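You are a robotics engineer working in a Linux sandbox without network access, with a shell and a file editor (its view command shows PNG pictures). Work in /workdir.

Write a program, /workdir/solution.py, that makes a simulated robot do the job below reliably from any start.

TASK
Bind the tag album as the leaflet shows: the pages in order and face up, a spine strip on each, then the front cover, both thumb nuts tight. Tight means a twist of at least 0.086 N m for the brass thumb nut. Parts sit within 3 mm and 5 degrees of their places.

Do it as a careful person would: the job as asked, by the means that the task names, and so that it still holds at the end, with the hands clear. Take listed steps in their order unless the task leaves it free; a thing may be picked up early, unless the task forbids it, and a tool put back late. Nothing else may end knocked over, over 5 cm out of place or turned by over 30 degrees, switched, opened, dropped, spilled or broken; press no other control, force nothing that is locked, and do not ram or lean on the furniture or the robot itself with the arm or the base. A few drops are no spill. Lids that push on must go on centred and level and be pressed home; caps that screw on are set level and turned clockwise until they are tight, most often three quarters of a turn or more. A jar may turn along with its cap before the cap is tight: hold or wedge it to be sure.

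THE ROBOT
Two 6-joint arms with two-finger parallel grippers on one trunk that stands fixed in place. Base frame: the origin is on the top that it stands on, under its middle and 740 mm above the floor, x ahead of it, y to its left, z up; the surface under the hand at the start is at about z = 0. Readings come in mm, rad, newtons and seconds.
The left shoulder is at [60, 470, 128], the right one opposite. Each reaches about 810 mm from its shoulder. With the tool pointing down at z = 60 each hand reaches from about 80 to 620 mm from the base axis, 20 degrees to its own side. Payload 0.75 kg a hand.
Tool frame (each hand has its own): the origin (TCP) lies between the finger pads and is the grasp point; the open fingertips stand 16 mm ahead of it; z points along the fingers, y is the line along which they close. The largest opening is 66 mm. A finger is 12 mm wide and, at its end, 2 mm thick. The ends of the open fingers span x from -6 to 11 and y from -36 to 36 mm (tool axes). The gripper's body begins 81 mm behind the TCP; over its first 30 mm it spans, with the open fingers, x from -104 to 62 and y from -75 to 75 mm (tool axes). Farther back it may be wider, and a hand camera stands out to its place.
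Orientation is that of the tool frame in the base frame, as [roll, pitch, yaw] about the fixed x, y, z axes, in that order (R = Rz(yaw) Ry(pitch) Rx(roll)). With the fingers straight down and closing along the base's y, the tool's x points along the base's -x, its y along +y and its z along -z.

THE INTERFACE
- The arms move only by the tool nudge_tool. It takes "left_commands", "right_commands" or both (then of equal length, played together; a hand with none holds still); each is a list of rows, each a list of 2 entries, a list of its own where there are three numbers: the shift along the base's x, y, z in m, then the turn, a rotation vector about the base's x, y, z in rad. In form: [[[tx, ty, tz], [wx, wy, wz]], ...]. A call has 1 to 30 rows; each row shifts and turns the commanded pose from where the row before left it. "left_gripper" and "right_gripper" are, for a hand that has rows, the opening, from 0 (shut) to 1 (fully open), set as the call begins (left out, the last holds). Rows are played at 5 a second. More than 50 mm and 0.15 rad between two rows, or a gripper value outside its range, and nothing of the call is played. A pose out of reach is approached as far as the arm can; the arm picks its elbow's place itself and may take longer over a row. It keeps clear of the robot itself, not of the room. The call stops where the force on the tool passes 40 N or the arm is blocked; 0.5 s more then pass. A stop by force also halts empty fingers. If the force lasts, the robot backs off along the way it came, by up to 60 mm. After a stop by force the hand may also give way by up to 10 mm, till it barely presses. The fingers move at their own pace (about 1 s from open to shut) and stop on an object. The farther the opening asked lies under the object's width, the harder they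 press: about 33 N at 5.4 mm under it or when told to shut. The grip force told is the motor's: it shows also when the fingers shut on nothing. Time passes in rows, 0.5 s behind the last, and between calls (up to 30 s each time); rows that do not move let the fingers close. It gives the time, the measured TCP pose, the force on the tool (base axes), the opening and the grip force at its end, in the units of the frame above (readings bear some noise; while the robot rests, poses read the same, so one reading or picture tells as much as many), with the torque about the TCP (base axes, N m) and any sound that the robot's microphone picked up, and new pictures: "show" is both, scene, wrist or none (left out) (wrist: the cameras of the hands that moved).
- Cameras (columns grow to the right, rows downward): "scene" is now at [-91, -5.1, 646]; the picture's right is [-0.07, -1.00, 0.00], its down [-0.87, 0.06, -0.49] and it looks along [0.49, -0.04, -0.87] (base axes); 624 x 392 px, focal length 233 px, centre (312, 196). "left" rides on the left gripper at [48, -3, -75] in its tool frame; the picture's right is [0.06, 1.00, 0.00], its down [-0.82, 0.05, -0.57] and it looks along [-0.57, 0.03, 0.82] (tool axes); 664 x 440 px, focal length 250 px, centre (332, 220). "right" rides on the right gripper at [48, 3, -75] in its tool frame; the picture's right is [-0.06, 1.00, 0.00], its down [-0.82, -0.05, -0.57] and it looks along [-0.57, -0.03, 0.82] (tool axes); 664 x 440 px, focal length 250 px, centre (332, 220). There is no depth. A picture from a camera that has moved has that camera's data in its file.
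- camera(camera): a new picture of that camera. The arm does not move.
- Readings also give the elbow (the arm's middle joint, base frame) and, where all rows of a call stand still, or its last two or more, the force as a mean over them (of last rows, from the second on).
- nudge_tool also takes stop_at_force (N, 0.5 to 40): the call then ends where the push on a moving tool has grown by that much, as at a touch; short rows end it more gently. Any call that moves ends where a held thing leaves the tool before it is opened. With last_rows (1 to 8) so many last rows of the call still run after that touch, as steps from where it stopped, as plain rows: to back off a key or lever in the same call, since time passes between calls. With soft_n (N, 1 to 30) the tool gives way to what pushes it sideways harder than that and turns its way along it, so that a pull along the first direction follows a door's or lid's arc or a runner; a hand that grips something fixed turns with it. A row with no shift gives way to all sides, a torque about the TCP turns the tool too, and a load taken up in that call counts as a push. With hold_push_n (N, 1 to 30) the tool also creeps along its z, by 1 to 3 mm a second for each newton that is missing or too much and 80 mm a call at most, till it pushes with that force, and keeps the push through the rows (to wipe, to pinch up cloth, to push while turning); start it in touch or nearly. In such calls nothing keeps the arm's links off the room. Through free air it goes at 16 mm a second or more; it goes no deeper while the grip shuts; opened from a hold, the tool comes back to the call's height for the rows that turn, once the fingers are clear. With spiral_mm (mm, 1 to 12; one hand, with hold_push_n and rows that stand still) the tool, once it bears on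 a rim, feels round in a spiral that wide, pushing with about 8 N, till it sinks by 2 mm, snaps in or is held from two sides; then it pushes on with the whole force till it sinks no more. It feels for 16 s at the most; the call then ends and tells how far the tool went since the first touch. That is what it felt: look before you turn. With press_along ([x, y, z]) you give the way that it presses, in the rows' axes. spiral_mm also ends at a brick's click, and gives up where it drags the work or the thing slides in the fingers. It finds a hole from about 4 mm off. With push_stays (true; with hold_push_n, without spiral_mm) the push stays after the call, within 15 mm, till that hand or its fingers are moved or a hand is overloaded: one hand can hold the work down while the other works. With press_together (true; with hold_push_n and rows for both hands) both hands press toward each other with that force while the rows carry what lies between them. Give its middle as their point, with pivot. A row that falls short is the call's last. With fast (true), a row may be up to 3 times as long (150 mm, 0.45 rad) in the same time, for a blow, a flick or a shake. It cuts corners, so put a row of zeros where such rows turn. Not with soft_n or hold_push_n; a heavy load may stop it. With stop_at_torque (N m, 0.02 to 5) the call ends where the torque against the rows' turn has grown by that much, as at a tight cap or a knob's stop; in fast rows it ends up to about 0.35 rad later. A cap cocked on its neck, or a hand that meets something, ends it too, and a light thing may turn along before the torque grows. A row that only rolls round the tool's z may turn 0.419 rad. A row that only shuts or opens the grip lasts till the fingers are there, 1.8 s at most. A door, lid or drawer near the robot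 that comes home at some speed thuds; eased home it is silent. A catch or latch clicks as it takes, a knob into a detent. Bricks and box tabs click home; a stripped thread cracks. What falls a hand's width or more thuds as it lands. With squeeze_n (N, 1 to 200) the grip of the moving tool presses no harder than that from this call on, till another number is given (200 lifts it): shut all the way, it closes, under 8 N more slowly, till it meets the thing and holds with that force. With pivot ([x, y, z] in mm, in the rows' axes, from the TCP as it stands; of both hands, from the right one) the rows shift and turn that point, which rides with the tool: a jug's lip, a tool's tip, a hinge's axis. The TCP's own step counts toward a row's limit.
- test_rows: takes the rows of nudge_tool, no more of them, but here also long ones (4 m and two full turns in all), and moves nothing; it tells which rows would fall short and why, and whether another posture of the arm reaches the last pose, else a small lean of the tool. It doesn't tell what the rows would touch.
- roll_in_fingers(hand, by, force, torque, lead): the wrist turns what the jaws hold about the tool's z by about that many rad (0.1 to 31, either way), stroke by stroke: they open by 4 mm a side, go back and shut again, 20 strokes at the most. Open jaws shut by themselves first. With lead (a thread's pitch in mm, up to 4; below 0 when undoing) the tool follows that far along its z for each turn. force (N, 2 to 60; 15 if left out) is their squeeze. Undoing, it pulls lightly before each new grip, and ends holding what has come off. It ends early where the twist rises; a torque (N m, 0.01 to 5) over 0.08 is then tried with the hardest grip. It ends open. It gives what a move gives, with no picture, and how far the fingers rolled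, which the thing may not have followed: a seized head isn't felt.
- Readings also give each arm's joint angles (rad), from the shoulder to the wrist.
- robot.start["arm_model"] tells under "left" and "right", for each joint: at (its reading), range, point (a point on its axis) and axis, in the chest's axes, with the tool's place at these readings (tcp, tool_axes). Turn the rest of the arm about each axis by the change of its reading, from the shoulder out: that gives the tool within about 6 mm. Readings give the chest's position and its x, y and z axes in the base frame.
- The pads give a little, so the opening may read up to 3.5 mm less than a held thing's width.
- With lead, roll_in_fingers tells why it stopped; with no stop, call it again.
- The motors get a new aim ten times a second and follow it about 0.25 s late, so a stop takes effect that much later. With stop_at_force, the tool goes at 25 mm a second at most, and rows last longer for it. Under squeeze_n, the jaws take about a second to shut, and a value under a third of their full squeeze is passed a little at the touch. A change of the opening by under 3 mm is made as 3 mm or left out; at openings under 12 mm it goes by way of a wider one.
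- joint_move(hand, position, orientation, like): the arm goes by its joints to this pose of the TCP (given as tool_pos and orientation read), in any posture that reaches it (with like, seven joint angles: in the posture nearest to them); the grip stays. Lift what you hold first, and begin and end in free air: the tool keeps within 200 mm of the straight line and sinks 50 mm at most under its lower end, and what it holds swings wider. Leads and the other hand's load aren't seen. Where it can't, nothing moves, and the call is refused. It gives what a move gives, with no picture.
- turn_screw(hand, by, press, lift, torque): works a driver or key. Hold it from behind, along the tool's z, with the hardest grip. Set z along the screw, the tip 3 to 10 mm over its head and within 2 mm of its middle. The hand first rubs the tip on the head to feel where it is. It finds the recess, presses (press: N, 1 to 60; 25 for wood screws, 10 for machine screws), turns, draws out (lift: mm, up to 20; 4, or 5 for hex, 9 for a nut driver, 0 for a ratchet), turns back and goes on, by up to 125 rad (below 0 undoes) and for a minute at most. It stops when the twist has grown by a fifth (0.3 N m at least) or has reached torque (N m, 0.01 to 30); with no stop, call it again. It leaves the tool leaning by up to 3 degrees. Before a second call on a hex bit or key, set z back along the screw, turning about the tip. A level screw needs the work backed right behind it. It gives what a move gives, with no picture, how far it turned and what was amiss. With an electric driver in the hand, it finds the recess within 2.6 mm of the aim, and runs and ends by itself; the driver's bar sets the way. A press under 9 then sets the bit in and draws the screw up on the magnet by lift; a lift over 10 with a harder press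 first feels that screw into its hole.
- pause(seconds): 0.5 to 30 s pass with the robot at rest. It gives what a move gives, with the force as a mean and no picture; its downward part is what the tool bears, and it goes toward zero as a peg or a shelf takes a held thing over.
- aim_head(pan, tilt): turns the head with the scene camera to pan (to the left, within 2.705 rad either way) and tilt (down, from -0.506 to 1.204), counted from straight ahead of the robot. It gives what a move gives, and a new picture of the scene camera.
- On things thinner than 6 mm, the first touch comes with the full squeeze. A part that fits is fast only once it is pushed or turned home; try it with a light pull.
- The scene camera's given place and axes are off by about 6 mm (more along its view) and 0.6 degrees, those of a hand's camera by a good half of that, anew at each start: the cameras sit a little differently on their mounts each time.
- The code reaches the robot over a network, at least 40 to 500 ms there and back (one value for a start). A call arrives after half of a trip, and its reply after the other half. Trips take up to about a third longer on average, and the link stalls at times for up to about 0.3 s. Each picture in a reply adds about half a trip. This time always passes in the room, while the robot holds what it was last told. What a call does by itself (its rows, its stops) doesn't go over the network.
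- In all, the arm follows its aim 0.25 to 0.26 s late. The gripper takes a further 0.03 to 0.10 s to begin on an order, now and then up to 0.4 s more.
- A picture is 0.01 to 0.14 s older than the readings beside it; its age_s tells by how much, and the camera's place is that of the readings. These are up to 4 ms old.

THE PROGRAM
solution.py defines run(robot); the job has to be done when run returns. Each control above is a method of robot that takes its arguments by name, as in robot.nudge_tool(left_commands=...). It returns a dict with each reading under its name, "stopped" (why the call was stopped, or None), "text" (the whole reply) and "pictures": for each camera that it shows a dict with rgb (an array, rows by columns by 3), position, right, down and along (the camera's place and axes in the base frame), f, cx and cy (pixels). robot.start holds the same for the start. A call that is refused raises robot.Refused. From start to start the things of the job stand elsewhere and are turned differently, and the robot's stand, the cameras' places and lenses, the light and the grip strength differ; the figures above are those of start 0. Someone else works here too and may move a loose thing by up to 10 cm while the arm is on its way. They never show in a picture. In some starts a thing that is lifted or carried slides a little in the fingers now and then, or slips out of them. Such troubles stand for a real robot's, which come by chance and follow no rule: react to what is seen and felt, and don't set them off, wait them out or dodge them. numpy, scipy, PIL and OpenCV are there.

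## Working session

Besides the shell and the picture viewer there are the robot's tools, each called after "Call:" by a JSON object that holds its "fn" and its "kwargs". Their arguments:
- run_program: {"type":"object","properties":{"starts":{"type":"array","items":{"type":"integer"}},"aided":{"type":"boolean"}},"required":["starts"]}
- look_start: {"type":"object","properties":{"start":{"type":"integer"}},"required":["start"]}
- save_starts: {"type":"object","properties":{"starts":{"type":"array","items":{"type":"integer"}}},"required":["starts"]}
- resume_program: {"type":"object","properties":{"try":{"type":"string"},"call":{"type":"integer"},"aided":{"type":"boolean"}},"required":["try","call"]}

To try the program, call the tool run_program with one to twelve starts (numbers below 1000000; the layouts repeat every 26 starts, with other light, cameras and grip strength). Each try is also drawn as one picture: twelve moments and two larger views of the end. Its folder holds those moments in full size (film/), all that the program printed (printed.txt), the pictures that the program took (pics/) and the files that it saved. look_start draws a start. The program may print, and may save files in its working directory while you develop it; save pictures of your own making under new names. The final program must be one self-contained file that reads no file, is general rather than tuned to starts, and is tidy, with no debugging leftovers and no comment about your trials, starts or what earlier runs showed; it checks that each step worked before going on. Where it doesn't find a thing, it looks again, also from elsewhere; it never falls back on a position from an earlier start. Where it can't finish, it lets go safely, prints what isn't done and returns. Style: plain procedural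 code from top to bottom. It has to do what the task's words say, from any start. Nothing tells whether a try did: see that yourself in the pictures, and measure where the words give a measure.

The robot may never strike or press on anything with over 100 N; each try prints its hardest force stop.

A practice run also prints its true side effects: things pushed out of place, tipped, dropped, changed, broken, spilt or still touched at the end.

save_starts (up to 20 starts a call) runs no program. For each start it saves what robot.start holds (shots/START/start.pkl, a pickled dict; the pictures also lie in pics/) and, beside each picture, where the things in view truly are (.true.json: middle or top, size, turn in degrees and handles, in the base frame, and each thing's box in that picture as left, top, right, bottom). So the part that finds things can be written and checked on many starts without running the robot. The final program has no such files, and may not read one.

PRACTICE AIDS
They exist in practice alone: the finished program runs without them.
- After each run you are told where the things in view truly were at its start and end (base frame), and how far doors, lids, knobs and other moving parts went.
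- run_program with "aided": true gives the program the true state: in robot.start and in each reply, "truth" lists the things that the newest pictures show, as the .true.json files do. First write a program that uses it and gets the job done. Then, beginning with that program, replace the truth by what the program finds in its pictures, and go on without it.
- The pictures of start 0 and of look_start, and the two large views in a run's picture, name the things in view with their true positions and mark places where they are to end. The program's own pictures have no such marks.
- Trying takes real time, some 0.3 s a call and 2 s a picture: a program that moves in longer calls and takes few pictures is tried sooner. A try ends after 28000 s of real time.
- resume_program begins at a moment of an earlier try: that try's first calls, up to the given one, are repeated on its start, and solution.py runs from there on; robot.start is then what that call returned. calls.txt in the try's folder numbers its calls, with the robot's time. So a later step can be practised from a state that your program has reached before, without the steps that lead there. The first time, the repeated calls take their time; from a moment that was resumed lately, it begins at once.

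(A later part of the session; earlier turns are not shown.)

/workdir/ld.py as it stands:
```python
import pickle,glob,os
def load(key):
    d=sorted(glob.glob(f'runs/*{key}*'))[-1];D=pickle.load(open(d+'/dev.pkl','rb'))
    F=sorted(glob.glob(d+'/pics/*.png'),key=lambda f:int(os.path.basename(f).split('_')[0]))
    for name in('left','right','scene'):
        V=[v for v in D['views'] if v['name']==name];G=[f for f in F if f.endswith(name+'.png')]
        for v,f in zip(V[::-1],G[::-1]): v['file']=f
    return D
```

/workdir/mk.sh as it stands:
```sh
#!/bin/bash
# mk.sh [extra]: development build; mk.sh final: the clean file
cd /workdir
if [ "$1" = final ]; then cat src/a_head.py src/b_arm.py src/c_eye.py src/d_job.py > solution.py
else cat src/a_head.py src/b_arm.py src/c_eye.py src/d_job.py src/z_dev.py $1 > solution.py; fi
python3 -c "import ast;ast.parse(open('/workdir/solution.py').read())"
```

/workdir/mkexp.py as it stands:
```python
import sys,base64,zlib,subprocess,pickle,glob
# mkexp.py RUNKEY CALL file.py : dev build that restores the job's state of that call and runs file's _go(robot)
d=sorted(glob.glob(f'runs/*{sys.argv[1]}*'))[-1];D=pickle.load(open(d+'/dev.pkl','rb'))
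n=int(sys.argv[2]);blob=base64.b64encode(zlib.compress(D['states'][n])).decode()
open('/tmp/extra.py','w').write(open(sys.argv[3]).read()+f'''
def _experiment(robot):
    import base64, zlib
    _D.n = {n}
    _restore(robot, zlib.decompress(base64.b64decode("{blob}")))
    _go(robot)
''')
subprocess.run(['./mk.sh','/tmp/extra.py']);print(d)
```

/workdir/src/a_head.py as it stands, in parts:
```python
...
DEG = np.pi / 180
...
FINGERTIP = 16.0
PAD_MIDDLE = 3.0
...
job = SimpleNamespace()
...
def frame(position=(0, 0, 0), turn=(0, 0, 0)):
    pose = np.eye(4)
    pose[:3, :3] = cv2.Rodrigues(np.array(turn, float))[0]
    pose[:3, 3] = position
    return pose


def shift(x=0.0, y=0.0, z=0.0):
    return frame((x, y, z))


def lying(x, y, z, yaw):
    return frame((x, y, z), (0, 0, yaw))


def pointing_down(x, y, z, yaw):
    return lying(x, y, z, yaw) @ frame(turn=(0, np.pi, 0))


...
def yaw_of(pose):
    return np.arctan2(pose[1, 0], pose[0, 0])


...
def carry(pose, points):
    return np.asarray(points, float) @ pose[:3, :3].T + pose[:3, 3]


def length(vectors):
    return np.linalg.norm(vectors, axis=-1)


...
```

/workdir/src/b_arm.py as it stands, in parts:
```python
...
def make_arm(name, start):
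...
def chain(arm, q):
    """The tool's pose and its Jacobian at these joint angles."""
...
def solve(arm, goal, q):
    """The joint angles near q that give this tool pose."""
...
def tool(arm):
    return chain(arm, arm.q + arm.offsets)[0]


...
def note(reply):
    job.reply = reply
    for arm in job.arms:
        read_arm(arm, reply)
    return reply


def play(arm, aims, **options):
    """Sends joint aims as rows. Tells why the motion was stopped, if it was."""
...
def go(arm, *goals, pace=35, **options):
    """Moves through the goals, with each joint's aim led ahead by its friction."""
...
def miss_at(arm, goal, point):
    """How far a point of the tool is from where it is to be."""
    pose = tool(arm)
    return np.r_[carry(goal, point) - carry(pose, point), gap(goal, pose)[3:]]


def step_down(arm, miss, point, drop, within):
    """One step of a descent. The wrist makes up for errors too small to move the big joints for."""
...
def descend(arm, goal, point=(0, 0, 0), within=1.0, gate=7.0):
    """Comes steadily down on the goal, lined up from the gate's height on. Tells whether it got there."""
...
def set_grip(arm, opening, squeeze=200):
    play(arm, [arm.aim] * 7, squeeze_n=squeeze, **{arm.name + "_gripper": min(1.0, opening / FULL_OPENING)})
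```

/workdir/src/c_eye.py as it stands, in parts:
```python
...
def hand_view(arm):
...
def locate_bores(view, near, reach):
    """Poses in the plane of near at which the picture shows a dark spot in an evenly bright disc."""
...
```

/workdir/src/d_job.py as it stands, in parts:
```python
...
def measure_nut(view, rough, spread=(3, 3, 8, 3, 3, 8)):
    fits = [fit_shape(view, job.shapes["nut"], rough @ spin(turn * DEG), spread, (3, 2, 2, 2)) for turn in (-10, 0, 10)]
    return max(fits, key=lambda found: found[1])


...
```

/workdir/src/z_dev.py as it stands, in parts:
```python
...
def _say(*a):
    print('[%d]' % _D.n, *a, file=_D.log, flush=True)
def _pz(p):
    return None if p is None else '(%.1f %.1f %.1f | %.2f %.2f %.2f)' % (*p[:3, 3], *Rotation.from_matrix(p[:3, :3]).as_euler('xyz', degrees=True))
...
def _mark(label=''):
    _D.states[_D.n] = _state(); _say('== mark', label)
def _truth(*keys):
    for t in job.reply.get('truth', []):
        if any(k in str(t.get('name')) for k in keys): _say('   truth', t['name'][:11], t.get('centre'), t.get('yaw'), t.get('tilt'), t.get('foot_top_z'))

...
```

```bash
cd /workdir && cat > src/e2.py <<'EOF'
def roll(arm, by, **options):
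    count = int(abs(by) / 0.4) + 1
    aims = [arm.aim + np.r_[np.zeros(5), by * (k + 1) / count] for k in range(count)]
    return play(arm, aims + aims[-1:] * 2, **options)

def _go(robot):
    arm = job.arms[1]
    nut = tool(arm) @ job.held
    nut[2, 3] = 54.3
    turned = 0
    for k in range(20):
        set_grip(arm, 38, 10)
        roll(arm, -0.2 - arm.q[5])
        for _ in range(3):
            v = hand_view(arm)
            nut = lying(*nut[:2, 3], max(49, 54.3 - turned / 6.283 * 0.8), yaw_of(nut))
            nut, share = measure_nut(v, locate_bores(v, nut, 15)[0], (3, 3, 0.1, 0.5, 0.5, 8))
            goal = pointing_down(*nut[:2, 3], 55.5, yaw_of(tool(arm)) + np.pi) @ shift(x=-0.7)
            miss = miss_at(arm, goal, (0, 0, 8))
            _say('   miss', miss[:3], miss[3:] / DEG)
            if length(miss[:2]) < 1.3 and abs(miss[2]) < 1.3: break
            for _ in range(3):
                miss = miss_at(arm, goal, (0, 0, 8))
                if length(miss[:2]) < 1 and abs(miss[2]) < 1: break
                step_down(arm, miss, np.array((0, 0, 8.)), -0.7 * miss[2] * (abs(miss[2]) > 1), 1.0)
        _truth('nut', 'back')
        _mark('stroke %d turned %.1f' % (k, turned))
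        set_grip(arm, 0, 10)
        for j in range(7):
            roll(arm, 0.39)
            turned += 0.39
            r = job.reply
            _say('     lag %.4f' % (arm.aim[5] - arm.q[5]), r['right_moment'], r['right_ft_force'], arm.opening, _pz(tool(arm)))
        hand_view(arm); _truth('nut', 'back')
        if any(abs(t['yaw'] + 90) > 20 for t in job.reply['truth'] if 'back' in t['name']): break
EOF
python3 mkexp.py 018_ 487 src/e2.py
```

```text
runs/018_start3
```

Call:
{"fn": "resume_program", "kwargs": {"try": "018_start3", "call": 487, "aided": true}}

```text
start 3: the program ran to its end; ended at 946 s after 147 calls; force stops 0; side effects: album nut is still touched; picture: runs/021_start3/film.png
truly, at the start (base frame, mm): album back with two posts middle [347.0, -69.0, 23.0], turned 34.0 degrees; black spine strip middle [281.0, -448.0, 16.0], turned -90.0 degrees; teal tag page middle [388.0, 90.0, 17.0], turned -90.0 degrees; black spine strip middle [323.0, -448.0, 16.0], turned -90.0 degrees; cream tag page middle [302.0, 250.0, 17.0], turned -90.0 degrees; black spine strip middle [365.0, -448.0, 16.0], turned -90.0 degrees; red tag page middle [388.0, 250.0, 17.0], turned -90.0 degrees; black spine strip middle [407.0, -448.0, 16.0], turned -90.0 degrees; blue tag page middle [302.0, 90.0, 17.0], turned -90.0 degrees; album front cover middle [386.0, -288.0, 16.0], turned -90.0 degrees; brass thumb nut middle [295.0, -256.0, 13.0], turned -90.0 degrees; brass thumb nut middle [296.0, -320.0, 13.0], turned -90.0 degrees; tag page board middle [345.0, 170.0, 7.0], turned -90.0 degrees; tag album leaflet middle [602.0, -108.0, 133.0], turned -99.0 degrees; album parts board middle [344.0, -368.0, 7.0], turned -90.0 degrees
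truly, at the end (base frame, mm): album back with two posts middle [173.0, -8.0, 24.0], turned -154.0 degrees; teal tag page middle [173.0, -8.0, 13.0], turned -153.0 degrees; cream tag page middle [173.0, -7.0, 19.0], turned -154.0 degrees; red tag page middle [173.0, -8.0, 25.0], turned -154.0 degrees; blue tag page middle [174.0, -7.0, 31.0], turned -154.0 degrees; album front cover middle [173.0, -7.0, 36.0], turned -154.0 degrees; brass thumb nut middle [143.0, -41.0, 47.0], turned -20.0 degrees; brass thumb nut middle [295.0, -320.0, 13.0], turned -90.0 degrees; rumpled yellow t-shirt middle [290.0, 474.0, 28.0], its own corners (two of the hem, then the upper outer ends) [[227.0, 492.0, 2.0], [256.0, 405.0, 2.0], [286.0, 378.0, 1.0], [246.0, 556.0, 1.0]], the middle of its top edge [389.0, 453.0, 2.0], 20% lying open; tag page board middle [345.0, 170.0, 7.0], turned -90.0 degrees; album parts board middle [344.0, -368.0, 7.0], turned -90.0 degrees; pad of kraft card middle [645.0, 470.0, 9.0], turned -83.0 degrees
```

```bash
cd /workdir && cut -c1-160 runs/021_start3/dev.txt | grep -v "295.0, -320" > /tmp/x; head -42 /tmp/x; echo ...; tail -48 /tmp/x
```

```text
[490]   nut [(170.0 -47.5 54.3 | -0.00 0.39 -90.25) 0.70]
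[490]    miss [-0.01 -0.15  1.85] [-0.27 -0.22 -0.  ]
[494]   nut [(170.0 -47.6 54.3 | -0.07 0.44 -90.36) 0.73]
[494]    miss [0.12 0.28 0.66] [-0.27 -0.24 -0.  ]
[494]    truth album back  [149.0, -4.0, 23.0] -90.0 0 [0.0, 45.0]
[494]    truth brass thumb [166.0, -46.0, 48.0] -76.0 0 [42.0, 55.0]
[494] == mark stroke 0 turned 0.0
[496]      lag -0.0021 [0.09, -0.04, 0.06] [0.0, -1.9, -0.2] 23.7 (168.9 -48.8 55.2 | 179.63 -0.34 -113.05)
[497]      lag -0.0042 [-0.1, 0.01, 0.1] [-0.1, 0.4, 0.3] 23.7 (169.0 -48.6 55.6 | 179.77 -0.36 -135.51)
[498]      lag -0.0033 [0.01, -0.05, 0.06] [-1.1, -1.6, -0.1] 23.7 (169.1 -47.9 56.3 | 179.89 -0.42 -157.81)
[499]      lag -0.0035 [0.13, -0.01, 0.06] [0.1, -0.9, 0.0] 23.7 (169.1 -47.9 56.5 | -179.96 -0.44 179.81)
[500]      lag 0.0093 [0.06, -0.08, 0.09] [-0.9, -1.9, 0.0] 23.7 (168.3 -48.1 56.8 | -179.61 -0.60 158.08)
[501]      lag 0.0040 [0.08, -0.1, 0.12] [0.5, -1.1, -2.9] 23.7 (168.7 -47.7 57.0 | -179.54 -0.48 135.39)
[502]      lag 0.0008 [-0.04, 0.01, 0.04] [0.1, 0.8, -2.3] 23.7 (168.8 -47.7 57.1 | -179.41 -0.26 112.88)
[503]    truth album back  [150.0, -4.0, 24.0] -93.0 1 [0.0, 48.0]
[503]    truth brass thumb [165.0, -47.0, 50.0] 128.0 1 [43.0, 57.0]
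[506]   nut [(169.1 -48.8 54.0 | -0.03 0.37 -96.15) 0.75]
[506]    miss [-1.4  -2.27 -2.07] [-0.55 -0.25 -0.  ]
[510]   nut [(168.7 -48.9 54.0 | -0.02 0.45 -96.12) 0.74]
[510]    miss [-0.63  0.97  0.1 ] [ 0.01 -0.45  0.  ]
[510]    truth album back  [150.0, -5.0, 23.0] -93.0 0 [0.0, 45.0]
[510]    truth brass thumb [165.0, -47.0, 48.0] 128.0 0 [41.0, 54.0]
[510] == mark stroke 1 turned 2.7
[512]      lag 0.0006 [-0.14, -0.03, 0.05] [0.2, 1.2, -0.9] 24.0 (170.2 -48.2 56.4 | 179.51 0.05 -113.75)
[513]      lag 0.0053 [0.08, -0.1, 0.08] [-1.6, -1.8, 0.7] 24.0 (169.5 -48.6 56.7 | 179.59 -0.31 -135.80)
[514]      lag 0.0019 [0.02, -0.08, 0.08] [-0.9, -0.6, 0.4] 24.0 (169.9 -47.6 56.6 | 179.49 -0.31 -158.40)
[515]      lag 0.0063 [0.0, -0.09, 0.1] [-0.7, -2.9, 0.6] 24.0 (168.8 -48.0 57.1 | 179.92 -0.72 179.47)
[516]      lag 0.0020 [0.04, -0.09, 0.07] [-0.4, -0.8, 0.7] 24.0 (169.5 -47.3 57.4 | 179.90 -0.73 156.82)
[517]      lag 0.0024 [0.05, -0.11, 0.15] [0.4, -0.9, 0.1] 24.0 (169.4 -47.4 57.6 | -179.74 -0.72 134.47)
[518]      lag 0.0088 [0.01, -0.08, 0.08] [-0.3, -0.3, 0.0] 24.0 (169.5 -45.7 57.8 | -179.78 -1.05 112.48)
[519]    truth album back  [154.0, 0.0, 24.0] -98.0 1 [0.0, 48.0]
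[519]    truth brass thumb [165.0, -44.0, 49.0] -24.0 1 [43.0, 56.0]
[522]   nut [(169.0 -45.8 53.6 | -0.06 0.41 -98.31) 0.72]
[522]    miss [-1.52  2.26 -3.15] [-0.38 -0.4  -0.  ]
[526]   nut [(169.1 -45.9 53.6 | 0.03 0.41 -98.40) 0.70]
[526]    miss [ 1.03 -0.41  0.01] [-0.4  -0.66 -0.  ]
[526]    truth album back  [155.0, -1.0, 23.0] -98.0 0 [0.0, 45.0]
[526]    truth brass thumb [166.0, -45.0, 47.0] -24.0 0 [41.0, 54.0]
[526] == mark stroke 2 turned 5.5
[528]      lag -0.0016 [0.01, -0.04, 0.06] [0.4, 1.5, -0.2] 24.3 (167.0 -47.1 55.2 | 179.61 -0.14 -113.74)
[529]      lag 0.0027 [0.02, -0.09, 0.05] [0.9, -0.3, -0.5] 24.3 (165.9 -47.3 55.3 | 179.58 -0.50 -135.92)
[530]      lag 0.0012 [0.05, -0.03, 0.13] [0.4, 0.7, 0.2] 24.0 (165.8 -47.3 55.5 | 179.83 -0.62 -158.33)
...
[591]   nut [(154.1 -47.8 52.3 | -0.13 0.36 -105.55) 0.72]
[591]    miss [-0.2   0.17 -0.68] [-0.12  0.1   0.  ]
[591]    truth album back  [146.0, -1.0, 23.0] -106.0 0 [0.0, 45.0]
[591]    truth brass thumb [150.0, -46.0, 46.0] 89.0 0 [40.0, 53.0]
[591] == mark stroke 6 turned 16.4
[593]      lag -0.0011 [0.0, -0.01, 0.06] [0.2, 0.6, 0.2] 24.3 (152.6 -49.1 56.4 | 179.88 -0.44 -111.90)
[594]      lag 0.0009 [-0.04, 0.01, 0.08] [0.9, -0.3, 0.7] 24.3 (152.6 -49.1 56.5 | -179.85 -0.47 -134.07)
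[595]      lag 0.0005 [0.02, -0.02, 0.12] [0.1, 0.4, -1.0] 24.3 (152.4 -49.4 56.7 | -179.65 -0.48 -156.49)
[596]      lag -0.0009 [-0.02, 0.01, 0.08] [0.1, -0.6, -0.6] 24.3 (152.1 -49.3 56.8 | -179.43 -0.38 -178.93)
[597]      lag 0.0041 [-0.13, 0.03, 0.07] [0.0, 0.2, 0.3] 24.3 (151.6 -49.1 56.9 | -179.39 -0.36 158.88)
[598]      lag 0.0052 [0.04, -0.02, 0.08] [-1.0, -3.1, -1.5] 24.3 (151.6 -49.2 57.3 | -179.19 -0.05 136.59)
[599]      lag 0.0092 [-0.01, -0.05, 0.11] [0.0, -0.9, -1.3] 24.3 (151.7 -47.5 57.5 | -179.50 -0.14 114.49)
[600]    truth album back  [145.0, -2.0, 23.0] -108.0 1 [0.0, 47.0]
[600]    truth brass thumb [148.0, -47.0, 47.0] -67.0 1 [40.0, 54.0]
[603]   nut [(151.8 -48.8 51.9 | -0.13 0.35 -111.00) 0.76]
[603]    miss [-1.49 -1.18 -2.2 ] [-0.24 -0.13 -0.  ]
[606]   nut [(151.6 -48.6 51.9 | -0.11 0.38 -110.86) 0.74]
[606]    miss [-0.07 -0.03  0.83] [ 0.26 -0.53  0.  ]
[606]    truth album back  [145.0, -2.0, 23.0] -108.0 0 [0.0, 45.0]
[606]    truth brass thumb [148.0, -47.0, 46.0] -67.0 0 [39.0, 52.0]
[606] == mark stroke 7 turned 19.1
[608]      lag 0.0062 [-0.01, -0.02, 0.08] [1.0, 2.1, -0.2] 24.3 (151.0 -48.2 55.4 | 179.45 -0.35 -111.41)
[609]      lag -0.0015 [-0.09, 0.06, 0.06] [1.0, 4.3, -0.1] 24.3 (151.2 -48.3 55.4 | 179.64 -0.50 -134.21)
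[610]      lag 0.0015 [0.0, 0.03, 0.08] [0.4, 2.3, -0.2] 24.3 (151.2 -48.4 55.5 | 179.89 -0.56 -156.33)
[611]      lag 0.0115 [-0.04, -0.05, 0.09] [-0.1, 2.5, -0.1] 24.3 (149.8 -49.0 55.6 | -179.80 -0.96 -178.30)
[612]      lag 0.0066 [-0.09, 0.03, 0.07] [0.8, 2.4, 0.0] 24.3 (150.2 -49.0 55.7 | -179.53 -0.68 159.15)
[613]      lag 0.0099 [-0.08, -0.04, 0.09] [0.2, 4.3, 0.1] 24.3 (149.6 -49.0 55.7 | -179.23 -0.61 136.91)
[614]      lag 0.0029 [-0.08, 0.07, 0.07] [0.3, 4.2, -0.3] 24.3 (149.9 -48.8 55.8 | -179.10 -0.27 114.18)
[615]    truth album back  [144.0, -1.0, 23.0] -110.0 0 [0.0, 46.0]
[615]    truth brass thumb [146.0, -46.0, 46.0] 137.0 0 [40.0, 53.0]
[618]   nut [(149.6 -46.8 51.6 | -0.24 0.40 -117.44) 0.74]
[618]    miss [-1.47  1.63 -0.33] [-0.25 -0.52 -0.  ]
[622]   nut [(149.7 -46.7 51.6 | -0.21 0.33 -117.93) 0.74]
[622]    miss [-0.55 -1.17 -1.33] [-0.36 -0.18 -0.  ]
[625]   nut [(149.6 -46.6 51.6 | -0.24 0.40 -117.74) 0.71]
[625]    miss [ 0.15  0.29 -0.28] [ 0.15 -0.43  0.  ]
[625]    truth album back  [144.0, 0.0, 23.0] -110.0 0 [0.0, 45.0]
[625]    truth brass thumb [146.0, -45.0, 45.0] 136.0 0 [39.0, 52.0]
[625] == mark stroke 8 turned 21.8
[627]      lag 0.0010 [0.07, -0.01, 0.06] [0.2, 0.2, -0.2] 23.7 (149.0 -45.8 57.6 | 179.60 -0.09 -111.68)
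[628]      lag -0.0045 [0.11, -0.03, 0.09] [-0.6, -1.9, 0.9] 23.7 (149.2 -45.7 57.8 | 179.75 -0.13 -134.26)
[629]      lag 0.0038 [-0.08, -0.03, 0.06] [-0.4, -1.4, -0.7] 23.7 (148.2 -45.8 58.0 | 179.77 -0.46 -156.21)
[630]      lag 0.0084 [0.08, 0.01, 0.07] [-0.8, -3.2, 0.2] 23.7 (147.8 -46.0 58.5 | -179.90 -0.64 -178.34)
[631]      lag 0.0078 [0.05, -0.01, 0.07] [0.5, 0.2, 0.5] 23.7 (147.9 -45.3 58.8 | -179.80 -0.70 159.17)
[632]      lag 0.0037 [0.07, 0.04, 0.05] [-0.2, -0.6, -0.4] 23.7 (147.4 -45.0 59.0 | -179.60 -0.62 136.65)
[633]      lag 0.0102 [0.01, 0.05, 0.08] [-0.8, 0.1, -4.0] 23.7 (147.4 -44.0 59.1 | -179.51 -0.77 114.60)
[634]    truth album back  [173.0, -8.0, 24.0] -154.0 1 [0.0, 48.0]
[634]    truth brass thumb [143.0, -41.0, 47.0] -20.0 1 [41.0, 54.0]
```

```bash
cd /workdir && cat > src/e2.py <<'EOF'
def roll(arm, by, **options):
    count = int(abs(by) / 0.4) + 1
    aims = [arm.aim + np.r_[np.zeros(5), by * (k + 1) / count] for k in range(count)]
    return play(arm, aims + aims[-1:] * 2, **options)

def push(arm, by):
    step = np.linalg.solve(chain(arm, arm.q + arm.offsets)[1], (0, 0, -by, 0, 0, 0))
    play(arm, [arm.aim + step] * 3)

def regrip(arm, turned, squeeze):
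    nut = job.nut
    roll(arm, -0.2 - arm.q[5])
    for _ in range(3):
        v = hand_view(arm)
        nut = lying(*nut[:2, 3], max(49, 54.3 - turned / 6.283 * 0.8), yaw_of(nut))
        nut, share = measure_nut(v, locate_bores(v, nut, 15)[0], (3, 3, 0.1, 0.5, 0.5, 8))
        goal = pointing_down(*nut[:2, 3], 55.5, yaw_of(tool(arm)) + np.pi) @ shift(x=-0.7)
        miss = miss_at(arm, goal, (0, 0, 8))
        _say('   miss', miss[:3], miss[3:] / DEG)
        if length(miss[:2]) < 1.3 and abs(miss[2]) < 1.3: break
        for _ in range(3):
            miss = miss_at(arm, goal, (0, 0, 8))
            if length(miss[:2]) < 1 and abs(miss[2]) < 1: break
            step_down(arm, miss, np.array((0, 0, 8.)), -0.7 * miss[2] * (abs(miss[2]) > 1), 1.0)
    job.nut = nut
    _truth('nut', 'back')
    job.turned = turned
    _mark('turned %.1f' % turned)
    set_grip(arm, 0, squeeze)

def log(arm):
    r = job.reply
    _say('     lag %.4f' % (arm.aim[5] - arm.q[5]), r[arm.name + '_moment'], r[arm.name + '_ft_force'], arm.opening, _pz(tool(arm)))

def _go(robot):
    arm = job.arms[1]
    job.nut = tool(arm) @ job.held
    turned = 0
    set_grip(arm, 38, 10)
    for k in range(20):
        regrip(arm, turned, 15)
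        push(arm, 4)
        for j in range(1 if turned < 30 else 7):
            by = 2.73 if turned < 30 and j == 0 else 0.39
            roll(arm, by)
            turned += by
            log(arm)
        hand_view(arm); _truth('nut', 'back')
        if any(abs(t['yaw'] + 90) > 20 for t in job.reply['truth'] if 'back' in t['name']): break
        if job.reply['right_moment'][2] > 0.22: break
        push(arm, -3)
        set_grip(arm, 38, 10)
EOF
python3 mkexp.py 018_ 487 src/e2.py
```

```text
runs/018_start3
```

Call:
{"fn": "resume_program", "kwargs": {"try": "018_start3", "call": 487, "aided": true}}

```text
start 3: the program ran to its end; ended at 838 s after 59 calls; force stops 0; side effects: album nut is still touched; picture: runs/022_start3/film.png
truly, at the start (base frame, mm): album back with two posts middle [347.0, -69.0, 23.0], turned 34.0 degrees; black spine strip middle [281.0, -448.0, 16.0], turned -90.0 degrees; teal tag page middle [388.0, 90.0, 17.0], turned -90.0 degrees; black spine strip middle [323.0, -448.0, 16.0], turned -90.0 degrees; cream tag page middle [302.0, 250.0, 17.0], turned -90.0 degrees; black spine strip middle [365.0, -448.0, 16.0], turned -90.0 degrees; red tag page middle [388.0, 250.0, 17.0], turned -90.0 degrees; black spine strip middle [407.0, -448.0, 16.0], turned -90.0 degrees; blue tag page middle [302.0, 90.0, 17.0], turned -90.0 degrees; album front cover middle [386.0, -288.0, 16.0], turned -90.0 degrees; brass thumb nut middle [295.0, -256.0, 13.0], turned -90.0 degrees; brass thumb nut middle [296.0, -320.0, 13.0], turned -90.0 degrees; tag page board middle [345.0, 170.0, 7.0], turned -90.0 degrees; tag album leaflet middle [602.0, -108.0, 133.0], turned -99.0 degrees; album parts board middle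 [344.0, -368.0, 7.0], turned -90.0 degrees
truly, at the end (base frame, mm): album back with two posts middle [181.0, 2.0, 23.0], turned -140.0 degrees; teal tag page middle [180.0, 2.0, 12.0], turned -139.0 degrees; cream tag page middle [181.0, 3.0, 18.0], turned -140.0 degrees; red tag page middle [181.0, 3.0, 24.0], turned -139.0 degrees; blue tag page middle [181.0, 3.0, 30.0], turned -140.0 degrees; album front cover middle [180.0, 2.0, 35.0], turned -140.0 degrees; brass thumb nut middle [160.0, -38.0, 46.0], turned -134.0 degrees; brass thumb nut middle [295.0, -320.0, 13.0], turned -90.0 degrees; rumpled yellow t-shirt middle [290.0, 474.0, 28.0], its own corners (two of the hem, then the upper outer ends) [[227.0, 492.0, 2.0], [256.0, 405.0, 2.0], [286.0, 378.0, 1.0], [246.0, 556.0, 1.0]], the middle of its top edge [389.0, 453.0, 2.0], 20% lying open; tag page board middle [345.0, 170.0, 7.0], turned -90.0 degrees; album parts board middle [344.0, -368.0, 7.0], turned -90.0 degrees; pad of kraft card middle [645.0, 470.0, 9.0], turned -83.0 degrees; tag album leaflet middle [602.0, -108.0, 133.0], turned -99.0 degrees
```

```bash
cd /workdir && cut -c1-130 runs/022_start3/dev.txt | grep -v "295.0, -320\|  nut \[\| miss" > /tmp/x; grep -A3 "mark" /tmp/x | grep -v "^--" | head -44; echo ...; tail -48 /tmp/x
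```

```text
[494] == mark turned 0.0
[497]      lag 0.0042 [0.07, -0.09, 0.13] [-0.9, -0.8, 0.3] 23.7 (169.3 -46.2 55.1 | -179.73 -0.70 113.05)
[498]    truth album back  [149.0, -3.0, 23.0] -91.0 1 [0.0, 47.0]
[498]    truth brass thumb [166.0, -45.0, 48.0] 128.0 1 [42.0, 55.0]
[506] == mark turned 2.7
[509]      lag 0.0065 [-0.06, 0.0, 0.06] [0.5, 1.4, 0.5] 23.7 (166.9 -45.2 55.4 | -179.88 -1.04 112.59)
[510]    truth album back  [148.0, -2.0, 23.0] -93.0 1 [0.0, 46.0]
[510]    truth brass thumb [163.0, -44.0, 48.0] -26.0 1 [41.0, 54.0]
[518] == mark turned 5.5
[521]      lag 0.0055 [0.08, -0.04, 0.09] [0.8, -0.4, -0.7] 24.0 (164.8 -42.7 55.4 | -179.83 -1.16 112.76)
[522]    truth album back  [147.0, 2.0, 23.0] -94.0 1 [0.0, 46.0]
[522]    truth brass thumb [161.0, -41.0, 48.0] 178.0 1 [41.0, 55.0]
[526] == mark turned 8.2
[529]      lag 0.0084 [-0.06, -0.03, 0.07] [-0.1, 0.0, -0.3] 24.3 (164.8 -42.4 56.2 | 179.93 -1.21 113.11)
[530]    truth album back  [154.0, 3.0, 23.0] -104.0 1 [0.0, 46.0]
[530]    truth brass thumb [161.0, -42.0, 47.0] 23.0 1 [40.0, 54.0]
[542] == mark turned 10.9
[545]      lag 0.0087 [0.06, -0.06, 0.08] [1.1, 1.6, 0.2] 24.0 (163.4 -39.2 55.6 | 179.24 -0.68 114.41)
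[546]    truth album back  [181.0, 2.0, 23.0] -140.0 0 [0.0, 45.0]
[546]    truth brass thumb [160.0, -38.0, 46.0] -134.0 0 [40.0, 53.0]
...
[494]    truth album back  [149.0, -4.0, 23.0] -90.0 0 [0.0, 45.0]
[494]    truth brass thumb [166.0, -46.0, 48.0] -76.0 0 [42.0, 55.0]
[494] == mark turned 0.0
[497]      lag 0.0042 [0.07, -0.09, 0.13] [-0.9, -0.8, 0.3] 23.7 (169.3 -46.2 55.1 | -179.73 -0.70 113.05)
[498]    truth album back  [149.0, -3.0, 23.0] -91.0 1 [0.0, 47.0]
[498]    truth brass thumb [166.0, -45.0, 48.0] 128.0 1 [42.0, 55.0]
[506]    truth album back  [149.0, -5.0, 23.0] -91.0 0 [0.0, 45.0]
[506]    truth brass thumb [165.0, -47.0, 48.0] 128.0 0 [41.0, 54.0]
[506] == mark turned 2.7
[509]      lag 0.0065 [-0.06, 0.0, 0.06] [0.5, 1.4, 0.5] 23.7 (166.9 -45.2 55.4 | -179.88 -1.04 112.59)
[510]    truth album back  [148.0, -2.0, 23.0] -93.0 1 [0.0, 46.0]
[510]    truth brass thumb [163.0, -44.0, 48.0] -26.0 1 [41.0, 54.0]
[518]    truth album back  [148.0, -3.0, 23.0] -93.0 0 [0.0, 45.0]
[518]    truth brass thumb [163.0, -45.0, 47.0] -26.0 0 [41.0, 54.0]
[518] == mark turned 5.5
[521]      lag 0.0055 [0.08, -0.04, 0.09] [0.8, -0.4, -0.7] 24.0 (164.8 -42.7 55.4 | -179.83 -1.16 112.76)
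[522]    truth album back  [147.0, 2.0, 23.0] -94.0 1 [0.0, 46.0]
[522]    truth brass thumb [161.0, -41.0, 48.0] 178.0 1 [41.0, 55.0]
[526]    truth album back  [147.0, 1.0, 23.0] -94.0 0 [0.0, 45.0]
[526]    truth brass thumb [161.0, -42.0, 47.0] 178.0 0 [40.0, 53.0]
[526] == mark turned 8.2
[529]      lag 0.0084 [-0.06, -0.03, 0.07] [-0.1, 0.0, -0.3] 24.3 (164.8 -42.4 56.2 | 179.93 -1.21 113.11)
[530]    truth album back  [154.0, 3.0, 23.0] -104.0 1 [0.0, 46.0]
[530]    truth brass thumb [161.0, -42.0, 47.0] 23.0 1 [40.0, 54.0]
[542]    truth album back  [154.0, 2.0, 23.0] -103.0 0 [0.0, 45.0]
[542]    truth brass thumb [161.0, -42.0, 47.0] 23.0 0 [40.0, 53.0]
[542] == mark turned 10.9
[545]      lag 0.0087 [0.06, -0.06, 0.08] [1.1, 1.6, 0.2] 24.0 (163.4 -39.2 55.6 | 179.24 -0.68 114.41)
[546]    truth album back  [181.0, 2.0, 23.0] -140.0 0 [0.0, 45.0]
[546]    truth brass thumb [160.0, -38.0, 46.0] -134.0 0 [40.0, 53.0]
```

```bash
cd /workdir && cat > /tmp/a.py <<'EOF'
exec(open('off.py').read())
st=pickle.load(open('shots/3/start.pkl','rb'))
a=make_arm('left',st);print(a.limits, a.points, a.axes)
for X in (155,200):
 for lean in (0,20,30,40,45,50,60):
  for sp in (1,):
    up=pointing_down(X-6,50,36,0)   # tool x = -base x
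    q=a.q.copy()
    for l in np.linspace(0,lean,12):
        g=shift(X-6,50,36)@frame(turn=(-l*DEG,0,0))@pointing_down(0,0,0,np.pi)@shift(z=-16)
        q=solve(a,g,q)
    print(X,lean,q,g[:3,2],g[:3,0])
EOF
python3 /tmp/a.py
```

```text
[[-3.05  3.05]
 [-1.82  1.22]
 [ 0.03  3.11]
 [-3.05  3.05]
 [-1.83  2.2 ]
 [-3.05  3.05]] [[ 60.1 470.   79.9]
 [ 60.1 470.  127.9]
 [204.4 249.8 283.7]
 [304.3  97.5 366.1]
 [354.3  21.3 407.3]
 [352.9  23.3 302.6]] [[ 0.    0.   -1.  ]
 [ 0.84  0.55  0.  ]
 [ 0.84  0.55  0.  ]
 [-0.5   0.76 -0.41]
 [ 0.84  0.55 -0.  ]
 [ 0.01 -0.02  1.  ]]
155 0 [ 1.36  0.36  1.68 -0.    1.1  -1.78] [-0.  0. -1.] [ 1. -0. -0.]
155 20 [ 1.32  0.18  2.01  0.15  0.62 -1.93] [-0.   -0.34 -0.94] [ 1. -0. -0.]
155 30 [ 1.29  0.13  2.15  0.38  0.38 -2.17] [-0.   -0.5  -0.87] [ 1. -0. -0.]
155 40 [ 1.26  0.1   2.29  1.2   0.21 -3.  ] [-0.   -0.64 -0.77] [ 1. -0. -0.]
155 45 [ 1.25  0.11  2.35  1.87  0.23 -3.68] [-0.   -0.71 -0.71] [ 1. -0. -0.]
155 50 [ 1.23  0.12  2.4   2.28  0.34 -4.1 ] [-0.   -0.77 -0.64] [ 1. -0.  0.]
155 60 [ 1.21  0.19  2.49  2.59  0.62 -4.44] [-0.   -0.87 -0.5 ] [ 1. -0.  0.]
200 0 [ 1.26  0.4   1.62 -0.    1.12 -1.88] [-0.  0. -1.] [ 1. -0. -0.]
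200 20 [ 1.2   0.22  1.95  0.2   0.65 -2.08] [-0.   -0.34 -0.94] [ 1. -0. -0.]
200 30 [ 1.17  0.17  2.09  0.48  0.44 -2.37] [-0.   -0.5  -0.87] [ 1. -0. -0.]
200 40 [ 1.13  0.15  2.22  1.17  0.3  -3.07] [-0.   -0.64 -0.77] [ 1. -0. -0.]
200 45 [ 1.11  0.15  2.28  1.63  0.32 -3.54] [-0.   -0.71 -0.71] [ 1. -0. -0.]
200 50 [ 1.09  0.16  2.33  1.98  0.4  -3.91] [-0.   -0.77 -0.64] [ 1. -0.  0.]
200 60 [ 1.05  0.23  2.42  2.34  0.65 -4.31] [-0.   -0.87 -0.5 ] [ 1. -0.  0.]
```

```bash
cd /workdir && cat > src/e2.py <<'EOF'
def roll(arm, by, **options):
    count = int(abs(by) / 0.4) + 1
    aims = [arm.aim + np.r_[np.zeros(5), by * (k + 1) / count] for k in range(count)]
    return play(arm, aims + aims[-1:] * 2, **options)

def swing(arm, goal, like):
    q = solve(arm, goal, like) - arm.offsets
    pose = chain(arm, q)[0]
    reply = note(job.robot.joint_move(hand=arm.name, position=pose[:3, 3].tolist(), like=np.insert(q, 2, 0).tolist(),
                                      orientation=Rotation.from_matrix(pose[:3, :3]).as_euler("xyz").tolist()))
    arm.aim, arm.sag, arm.lean = q, q - arm.q, np.zeros(6)
    _say('swing', q, arm.q)

def hold(arm):
    tip = carry(job.album, (-52 * arm.side, -10, 27))
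    away = arm.points[0][:2] - tip[:2]
    bearing = np.arctan2(away[1], away[0])
    def at(back, up):
        return lying(*tip, bearing) @ shift(back, 0, up) @ frame(turn=(0, 55 * DEG, 0)) @ pointing_down(0, 0, 0, arm.side * np.pi / 2) @ shift(-PAD_MIDDLE, 0, -FINGERTIP)
    set_grip(arm, 0, 10)
    swing(arm, at(70, 70), np.array([1.3 * arm.side, 0.2, 2.4, 0, -0.5, -1.57 * arm.side]))
    go(arm, at(0, 22), pace=15)
    hand_view(arm)
    point = np.array((PAD_MIDDLE, 0, FINGERTIP))
    descend(arm, at(0, 6), point, within=2.5, gate=3)
    for k in range(12):
        step_down(arm, miss_at(arm, at(0, 0), point), point, 2, 3)
        _say('   press', miss_at(arm, at(0, 0), point)[:3], job.reply[arm.name + '_ft_force'], arm.q)
        if job.reply[arm.name + '_ft_force'][2] > 11: break
    hand_view(arm); _truth('nut', 'back')

def regrip(arm, turned, squeeze):
    nut = job.nut
    roll(arm, 0.8 - arm.q[5])
    for _ in range(3):
        v = hand_view(arm)
        nut = lying(*nut[:2, 3], max(49, 54.3 - turned / 6.283 * 0.8), yaw_of(nut))
        nut, share = measure_nut(v, locate_bores(v, nut, 15)[0], (3, 3, 0.1, 0.5, 0.5, 8))
        goal = pointing_down(*nut[:2, 3], 55.5, yaw_of(tool(arm)) + np.pi) @ shift(x=-0.7)
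        miss = miss_at(arm, goal, (0, 0, 8))
        _say('   miss', miss[:3], miss[3:] / DEG)
        if length(miss[:2]) < 1.5 and abs(miss[2]) < 1.5: break
        for _ in range(3):
            miss = miss_at(arm, goal, (0, 0, 8))
            if length(miss[:2]) < 1 and abs(miss[2]) < 1: break
            step_down(arm, miss, np.array((0, 0, 8.)), -0.7 * miss[2] * (abs(miss[2]) > 1), 1.0)
    job.nut = nut
    _truth('nut', 'back')
    job.turned = turned
    _mark('turned %.1f' % turned)
    set_grip(arm, 0, squeeze)

def log(arm):
    r = job.reply
    _say('     lag %.4f' % (arm.aim[5] - arm.q[5]), r[arm.name + '_moment'], r[arm.name + '_ft_force'], arm.opening, _pz(tool(arm)), r['left_ft_force'])

def _go(robot):
    arm = job.arms[1]
    job.nut = tool(arm) @ job.held
    turned = 0
    set_grip(arm, 38, 10)
    roll(arm, 2.0 - arm.q[5])
    hold(job.arms[0])
    for k in range(26):
        regrip(arm, turned, 10)
        for j in range(1 if turned < 35 else 6):
            by = 2.094 if turned < 35 and j == 0 else 0.349
            roll(arm, by)
            turned += by
            log(arm)
        hand_view(arm); _truth('nut', 'back')
        if any(abs(t['yaw'] + 90) > 20 for t in job.reply['truth'] if 'back' in t['name']): break
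        if job.reply['right_moment'][2] > 0.2: break
        set_grip(arm, 38, 10)
EOF
python3 mkexp.py 018_ 487 src/e2.py
```

```text
runs/018_start3
```

Call:
{"fn": "resume_program", "kwargs": {"try": "018_start3", "call": 487, "aided": true}}

```text
start 3: the program ran to its end; ended at 1082 s after 210 calls; force stops 0; side effects: album front is still touched; album nut is still touched; picture: runs/023_start3/film.png
truly, at the start (base frame, mm): album back with two posts middle [347.0, -69.0, 23.0], turned 34.0 degrees; black spine strip middle [281.0, -448.0, 16.0], turned -90.0 degrees; teal tag page middle [388.0, 90.0, 17.0], turned -90.0 degrees; black spine strip middle [323.0, -448.0, 16.0], turned -90.0 degrees; cream tag page middle [302.0, 250.0, 17.0], turned -90.0 degrees; black spine strip middle [365.0, -448.0, 16.0], turned -90.0 degrees; red tag page middle [388.0, 250.0, 17.0], turned -90.0 degrees; black spine strip middle [407.0, -448.0, 16.0], turned -90.0 degrees; blue tag page middle [302.0, 90.0, 17.0], turned -90.0 degrees; album front cover middle [386.0, -288.0, 16.0], turned -90.0 degrees; brass thumb nut middle [295.0, -256.0, 13.0], turned -90.0 degrees; brass thumb nut middle [296.0, -320.0, 13.0], turned -90.0 degrees; tag page board middle [345.0, 170.0, 7.0], turned -90.0 degrees; tag album leaflet middle [602.0, -108.0, 133.0], turned -99.0 degrees; album parts board middle [344.0, -368.0, 7.0], turned -90.0 degrees
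truly, at the end (base frame, mm): album back with two posts middle [164.0, -7.0, 23.0], turned -83.0 degrees; teal tag page middle [164.0, -7.0, 12.0], turned -83.0 degrees; cream tag page middle [164.0, -6.0, 18.0], turned -83.0 degrees; red tag page middle [164.0, -7.0, 24.0], turned -83.0 degrees; blue tag page middle [164.0, -6.0, 30.0], turned -84.0 degrees; album front cover middle [164.0, -7.0, 35.0], turned -84.0 degrees; brass thumb nut middle [186.0, -47.0, 43.0], turned -78.0 degrees; brass thumb nut middle [295.0, -320.0, 13.0], turned -90.0 degrees; tag page board middle [345.0, 170.0, 7.0], turned -90.0 degrees; album parts board middle [344.0, -368.0, 7.0], turned -90.0 degrees; tag album leaflet middle [602.0, -108.0, 133.0], turned -99.0 degrees; rumpled yellow t-shirt middle [290.0, 474.0, 28.0], its own corners (two of the hem, then the upper outer ends) [[227.0, 492.0, 2.0], [256.0, 405.0, 2.0], [286.0, 378.0, 1.0], [246.0, 556.0, 1.0]], the middle of its top edge [389.0, 453.0, 2.0], 20% lying open
, 3, 0.1, 0.5, 0.5, 8))
                                ~~~~~~~~~~~~~~~~~~~~~~~~^^^
IndexError: list index out of range
```

```bash
cd /workdir && cut -c1-170 runs/023_start3/dev.txt | grep -v "295.0, -320\|  nut \[" > /tmp/x; head -36 /tmp/x; echo ...; grep "lag\|mark" /tmp/x | tail -44; tail -3 /tmp/x
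```

```text
[491] joint_move {'hand': 'left', 'position': [116.88200241182369, 125.98761710639758, 114.27392206861455], 'like': [1.413704969758348, -0.3124071397444279, 0.0, 2.630824
[491] swing [ 1.41 -0.31  2.63  0.09 -0.14 -1.61] [ 1.41 -0.31  2.63  0.1  -0.13 -1.62]
[498]   descend True z 51.2 [-0.43 -0.72 -0.15] [ 0.18 -1.31 -1.31] F [-0.3, -0.8, 2.5]
[499]    press [ 0.82 -0.88 -4.3 ] [-1.2, -1.8, 1.9] [ 1.41  0.12  2.47  0.   -0.42 -1.5 ]
[500]    press [-0.01 -1.03 -2.75] [-0.9, 4.0, 1.4] [ 1.41  0.13  2.47  0.01 -0.42 -1.5 ]
[501]    press [-0.11 -0.17 -1.82] [-1.6, -1.2, 2.8] [ 1.41  0.14  2.47  0.01 -0.44 -1.5 ]
[502]    press [-0.39  0.29 -1.38] [0.4, -0.6, 3.9] [ 1.41  0.14  2.47  0.   -0.45 -1.5 ]
[503]    press [-0.69  1.54 -1.25] [-1.7, 3.7, 3.7] [ 1.41  0.14  2.47  0.01 -0.45 -1.5 ]
[504]    press [-0.69  1.55 -1.05] [-1.0, 0.3, 5.5] [ 1.41  0.15  2.47  0.01 -0.45 -1.5 ]
[505]    press [-0.89  1.68 -0.91] [-1.2, 3.3, 7.8] [ 1.41  0.15  2.46  0.03 -0.44 -1.52]
[506]    press [-0.96  1.82 -0.92] [-1.1, 1.1, 9.4] [ 1.41  0.14  2.46  0.   -0.44 -1.5 ]
[507]    press [-1.61  2.41 -0.84] [-0.4, 4.8, 11.5] [ 1.41  0.15  2.46  0.01 -0.44 -1.5 ]
[508]    truth album back  [153.0, -1.0, 22.0] -90.0 0 [0.0, 45.0]
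[508]    truth brass thumb [170.0, -43.0, 48.0] -76.0 0 [41.0, 54.0]
[510]    miss [3.08 2.06 1.93] [-0.28 -0.54  0.  ]
[514]    miss [0.11 0.81 1.4 ] [0.73 0.56 0.  ]
[514]    truth album back  [154.0, -2.0, 22.0] -90.0 0 [0.0, 45.0]
[514]    truth brass thumb [171.0, -44.0, 48.0] -76.0 0 [41.0, 54.0]
[514] == mark turned 0.0
[516]      lag -0.0014 [0.0, 0.09, 0.1] [-0.3, -1.8, 2.9] 23.7 (174.3 -44.7 53.7 | 179.39 0.64 91.93) [-0.9, 2.6, 11.0]
[517]    truth album back  [154.0, -2.0, 22.0] -90.0 0 [0.0, 45.0]
[517]    truth brass thumb [171.0, -44.0, 48.0] 166.0 0 [41.0, 54.0]
[520]    miss [-4.84  0.    1.46] [0.42 0.76 0.  ]
[523]    miss [ 0.34 -0.06  0.2 ] [ 0.21 -0.14 -0.  ]
[523]    truth album back  [154.0, -2.0, 22.0] -90.0 0 [0.0, 45.0]
[523]    truth brass thumb [171.0, -44.0, 48.0] 166.0 0 [41.0, 54.0]
[523] == mark turned 2.1
[525]      lag 0.0026 [0.1, 0.0, 0.08] [0.7, 2.9, 0.2] 23.7 (172.3 -43.9 56.1 | -179.45 -0.31 91.19) [-0.5, -0.1, 9.9]
[526]    truth album back  [152.0, -2.0, 23.0] -91.0 0 [0.0, 45.0]
[526]    truth brass thumb [169.0, -45.0, 48.0] 47.0 0 [41.0, 54.0]
[529]    miss [ 0.56  0.15 -0.42] [ 0.07 -0.5   0.  ]
[529]    truth album back  [153.0, -2.0, 22.0] -91.0 0 [0.0, 45.0]
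[529]    truth brass thumb [169.0, -45.0, 47.0] 47.0 0 [41.0, 54.0]
[529] == mark turned 4.2
[531]      lag 0.0069 [-0.04, 0.05, 0.07] [0.9, 4.6, -1.1] 23.7 (171.9 -45.5 56.0 | -179.45 -0.14 91.30) [0.5, 2.0, 9.8]
[532]    truth album back  [152.0, -3.0, 22.0] -91.0 0 [0.0, 45.0]
...
[587] == mark turned 18.8
[589]      lag 0.0031 [-0.14, 0.07, 0.02] [0.7, 0.7, -0.4] 23.7 (173.4 -46.4 55.6 | -179.95 0.22 91.50) [-0.4, 2.2, 10.7]
[596] == mark turned 20.9
[598]      lag 0.0035 [-0.08, 0.01, 0.1] [1.7, 3.5, 0.3] 24.0 (173.0 -46.6 54.6 | -179.72 0.10 91.08) [0.3, 0.3, 10.4]
[602] == mark turned 23.0
[604]      lag 0.0050 [0.09, -0.09, 0.1] [1.4, 3.0, -0.7] 23.7 (172.0 -46.3 54.3 | -179.73 -0.18 91.30) [0.5, -1.0, 10.1]
[608] == mark turned 25.1
[610]      lag 0.0007 [0.11, -0.04, 0.06] [0.5, 3.9, -1.4] 23.7 (171.6 -46.5 54.9 | -179.84 -0.18 91.19) [-0.4, -1.2, 9.4]
[618] == mark turned 27.2
[620]      lag 0.0122 [-0.17, -0.05, 0.08] [-0.1, 0.5, 0.0] 23.7 (172.4 -47.4 55.5 | -179.88 -0.25 91.94) [0.2, 2.1, 11.5]
[624] == mark turned 29.3
[626]      lag 0.0064 [-0.05, -0.08, 0.09] [-0.6, -1.5, -0.2] 23.7 (172.3 -47.0 55.9 | -179.86 -0.41 91.30) [-0.4, 1.8, 11.3]
[630] == mark turned 31.4
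[632]      lag 0.0072 [-0.09, 0.01, 0.06] [0.4, -3.0, 0.5] 23.7 (172.6 -47.3 56.3 | -179.86 -0.41 91.42) [0.4, 0.5, 10.7]
[636] == mark turned 33.5
[638]      lag 0.0078 [-0.02, -0.08, 0.12] [-1.0, -2.9, 0.8] 23.7 (172.9 -47.0 56.5 | -179.87 -0.41 91.48) [-0.5, 2.2, 10.9]
[642] == mark turned 35.6
[644]      lag 0.0007 [0.11, -0.12, 0.09] [0.0, -0.7, -0.2] 24.0 (173.5 -46.1 56.8 | 179.43 0.34 -168.84) [-0.2, -1.5, 10.3]
[645]      lag 0.0051 [0.11, -0.06, 0.08] [-0.2, -2.6, 0.3] 24.0 (173.4 -46.3 56.8 | 179.39 0.07 171.38) [0.4, -0.5, 9.8]
[646]      lag 0.0123 [-0.07, -0.03, 0.08] [-0.2, 0.2, 1.0] 23.7 (173.4 -46.5 56.7 | 179.50 -0.12 151.79) [0.1, 1.3, 10.4]
[647]      lag 0.0077 [-0.14, 0.01, 0.09] [0.7, 1.7, 0.7] 23.7 (173.3 -46.7 56.6 | 179.59 -0.23 131.57) [-0.1, 2.0, 10.4]
[648]      lag 0.0097 [0.03, -0.11, 0.14] [0.3, -3.2, -0.9] 24.0 (173.0 -46.7 56.7 | 179.70 -0.41 111.70) [0.4, 1.9, 10.4]
[649]      lag 0.0120 [-0.12, 0.06, 0.09] [0.2, 0.6, 1.4] 24.3 (172.5 -45.6 56.6 | -179.94 -0.70 91.71) [-0.5, 2.2, 10.3]
[657] == mark turned 37.7
[659]      lag 0.0079 [-0.14, 0.0, 0.14] [0.9, 1.1, 0.2] 24.0 (173.2 -45.7 55.2 | -179.79 -0.08 -168.47) [-0.2, 0.3, 10.4]
[660]      lag 0.0075 [0.01, -0.01, 0.12] [0.1, -0.9, -0.1] 24.3 (173.4 -46.3 55.4 | -179.75 0.04 171.50) [0.1, 2.1, 10.7]
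[661]      lag 0.0092 [0.03, -0.11, 0.1] [-0.1, -3.2, 0.3] 24.3 (172.4 -46.1 55.7 | -179.63 -0.11 151.50) [0.0, 1.8, 10.7]
[662]      lag 0.0145 [0.05, -0.07, 0.11] [-1.7, -3.0, 0.2] 24.0 (172.4 -46.0 55.9 | -179.50 -0.09 131.68) [-0.6, 1.2, 11.5]
[663]      lag 0.0112 [0.08, -0.02, 0.08] [-0.4, 0.9, 0.8] 24.3 (170.1 -43.9 55.9 | -179.71 -0.25 111.81) [-0.3, 0.5, 9.7]
[664]      lag 0.0076 [0.07, -0.07, 0.03] [-0.7, 3.3, -0.7] 23.0 (169.6 -41.4 56.5 | -179.76 -0.82 91.70) [0.8, -0.1, 9.3]
[671] == mark turned 39.8
[673]      lag 0.0044 [0.0, 0.03, 0.12] [0.8, -0.8, -0.4] 24.3 (171.5 -46.6 56.2 | -179.67 -0.03 -168.41) [0.1, 1.3, 10.8]
[674]      lag 0.0089 [0.07, -0.07, 0.16] [0.6, -1.7, 0.8] 24.3 (173.6 -47.7 56.4 | -179.52 0.20 171.68) [-0.9, 2.2, 11.1]
[675]      lag 0.0116 [-0.1, 0.03, 0.14] [0.0, -0.6, 0.3] 24.0 (172.3 -48.3 56.1 | -179.40 0.00 151.61) [-0.1, 2.0, 12.3]
[676]      lag 0.0054 [-0.12, -0.02, 0.1] [0.2, 2.0, -0.4] 24.3 (171.1 -47.8 56.4 | -179.47 0.13 131.39) [0.2, 1.8, 11.9]
[677]      lag 0.0129 [-0.08, 0.01, 0.16] [0.7, 2.9, -0.5] 24.3 (170.5 -47.1 56.4 | -179.47 0.08 111.75) [-0.1, 0.9, 10.1]
[678]      lag 0.0110 [-0.08, 0.0, 0.08] [0.4, 1.6, -0.2] 23.7 (170.2 -45.8 56.6 | -179.62 -0.14 91.71) [0.6, 0.2, 10.9]
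[686] == mark turned 41.9
[688]      lag 0.0117 [-0.07, -0.06, 0.15] [-0.3, -0.8, 0.4] 24.0 (169.2 -47.0 56.5 | -179.90 -0.13 -168.19) [0.9, 1.9, 10.8]
[689]      lag 0.0141 [-0.11, 0.06, 0.14] [-1.6, 0.4, -0.7] 23.4 (167.1 -45.6 56.6 | 179.95 -0.46 171.90) [0.2, 0.2, 10.0]
[690]      lag 0.0111 [0.06, 0.04, 0.08] [-1.9, 1.9, 0.2] 20.8 (165.9 -42.4 57.7 | 179.49 -0.82 151.79) [0.4, -0.9, 7.8]
[691]      lag 0.0112 [0.18, -0.09, 0.13] [-2.3, 0.7, -4.7] 17.6 (165.3 -41.1 58.9 | 179.57 -1.04 131.97) [0.7, -1.2, 8.8]
[692]      lag -0.0064 [-0.04, 0.06, -0.01] [0.6, 4.7, 2.3] 6.1 (166.1 -38.1 60.0 | 179.58 -1.72 111.58) [-0.3, 0.7, 0.4]
[693]      lag 0.0070 [0.11, -0.06, 0.1] [-0.2, -0.3, -0.4] 0.0 (165.7 -37.7 60.0 | -179.80 -1.79 92.38) [-0.5, -0.6, 0.1]
                                ~~~~~~~~~~~~~~~~~~~~~~~~^^^
IndexError: list index out of range
```

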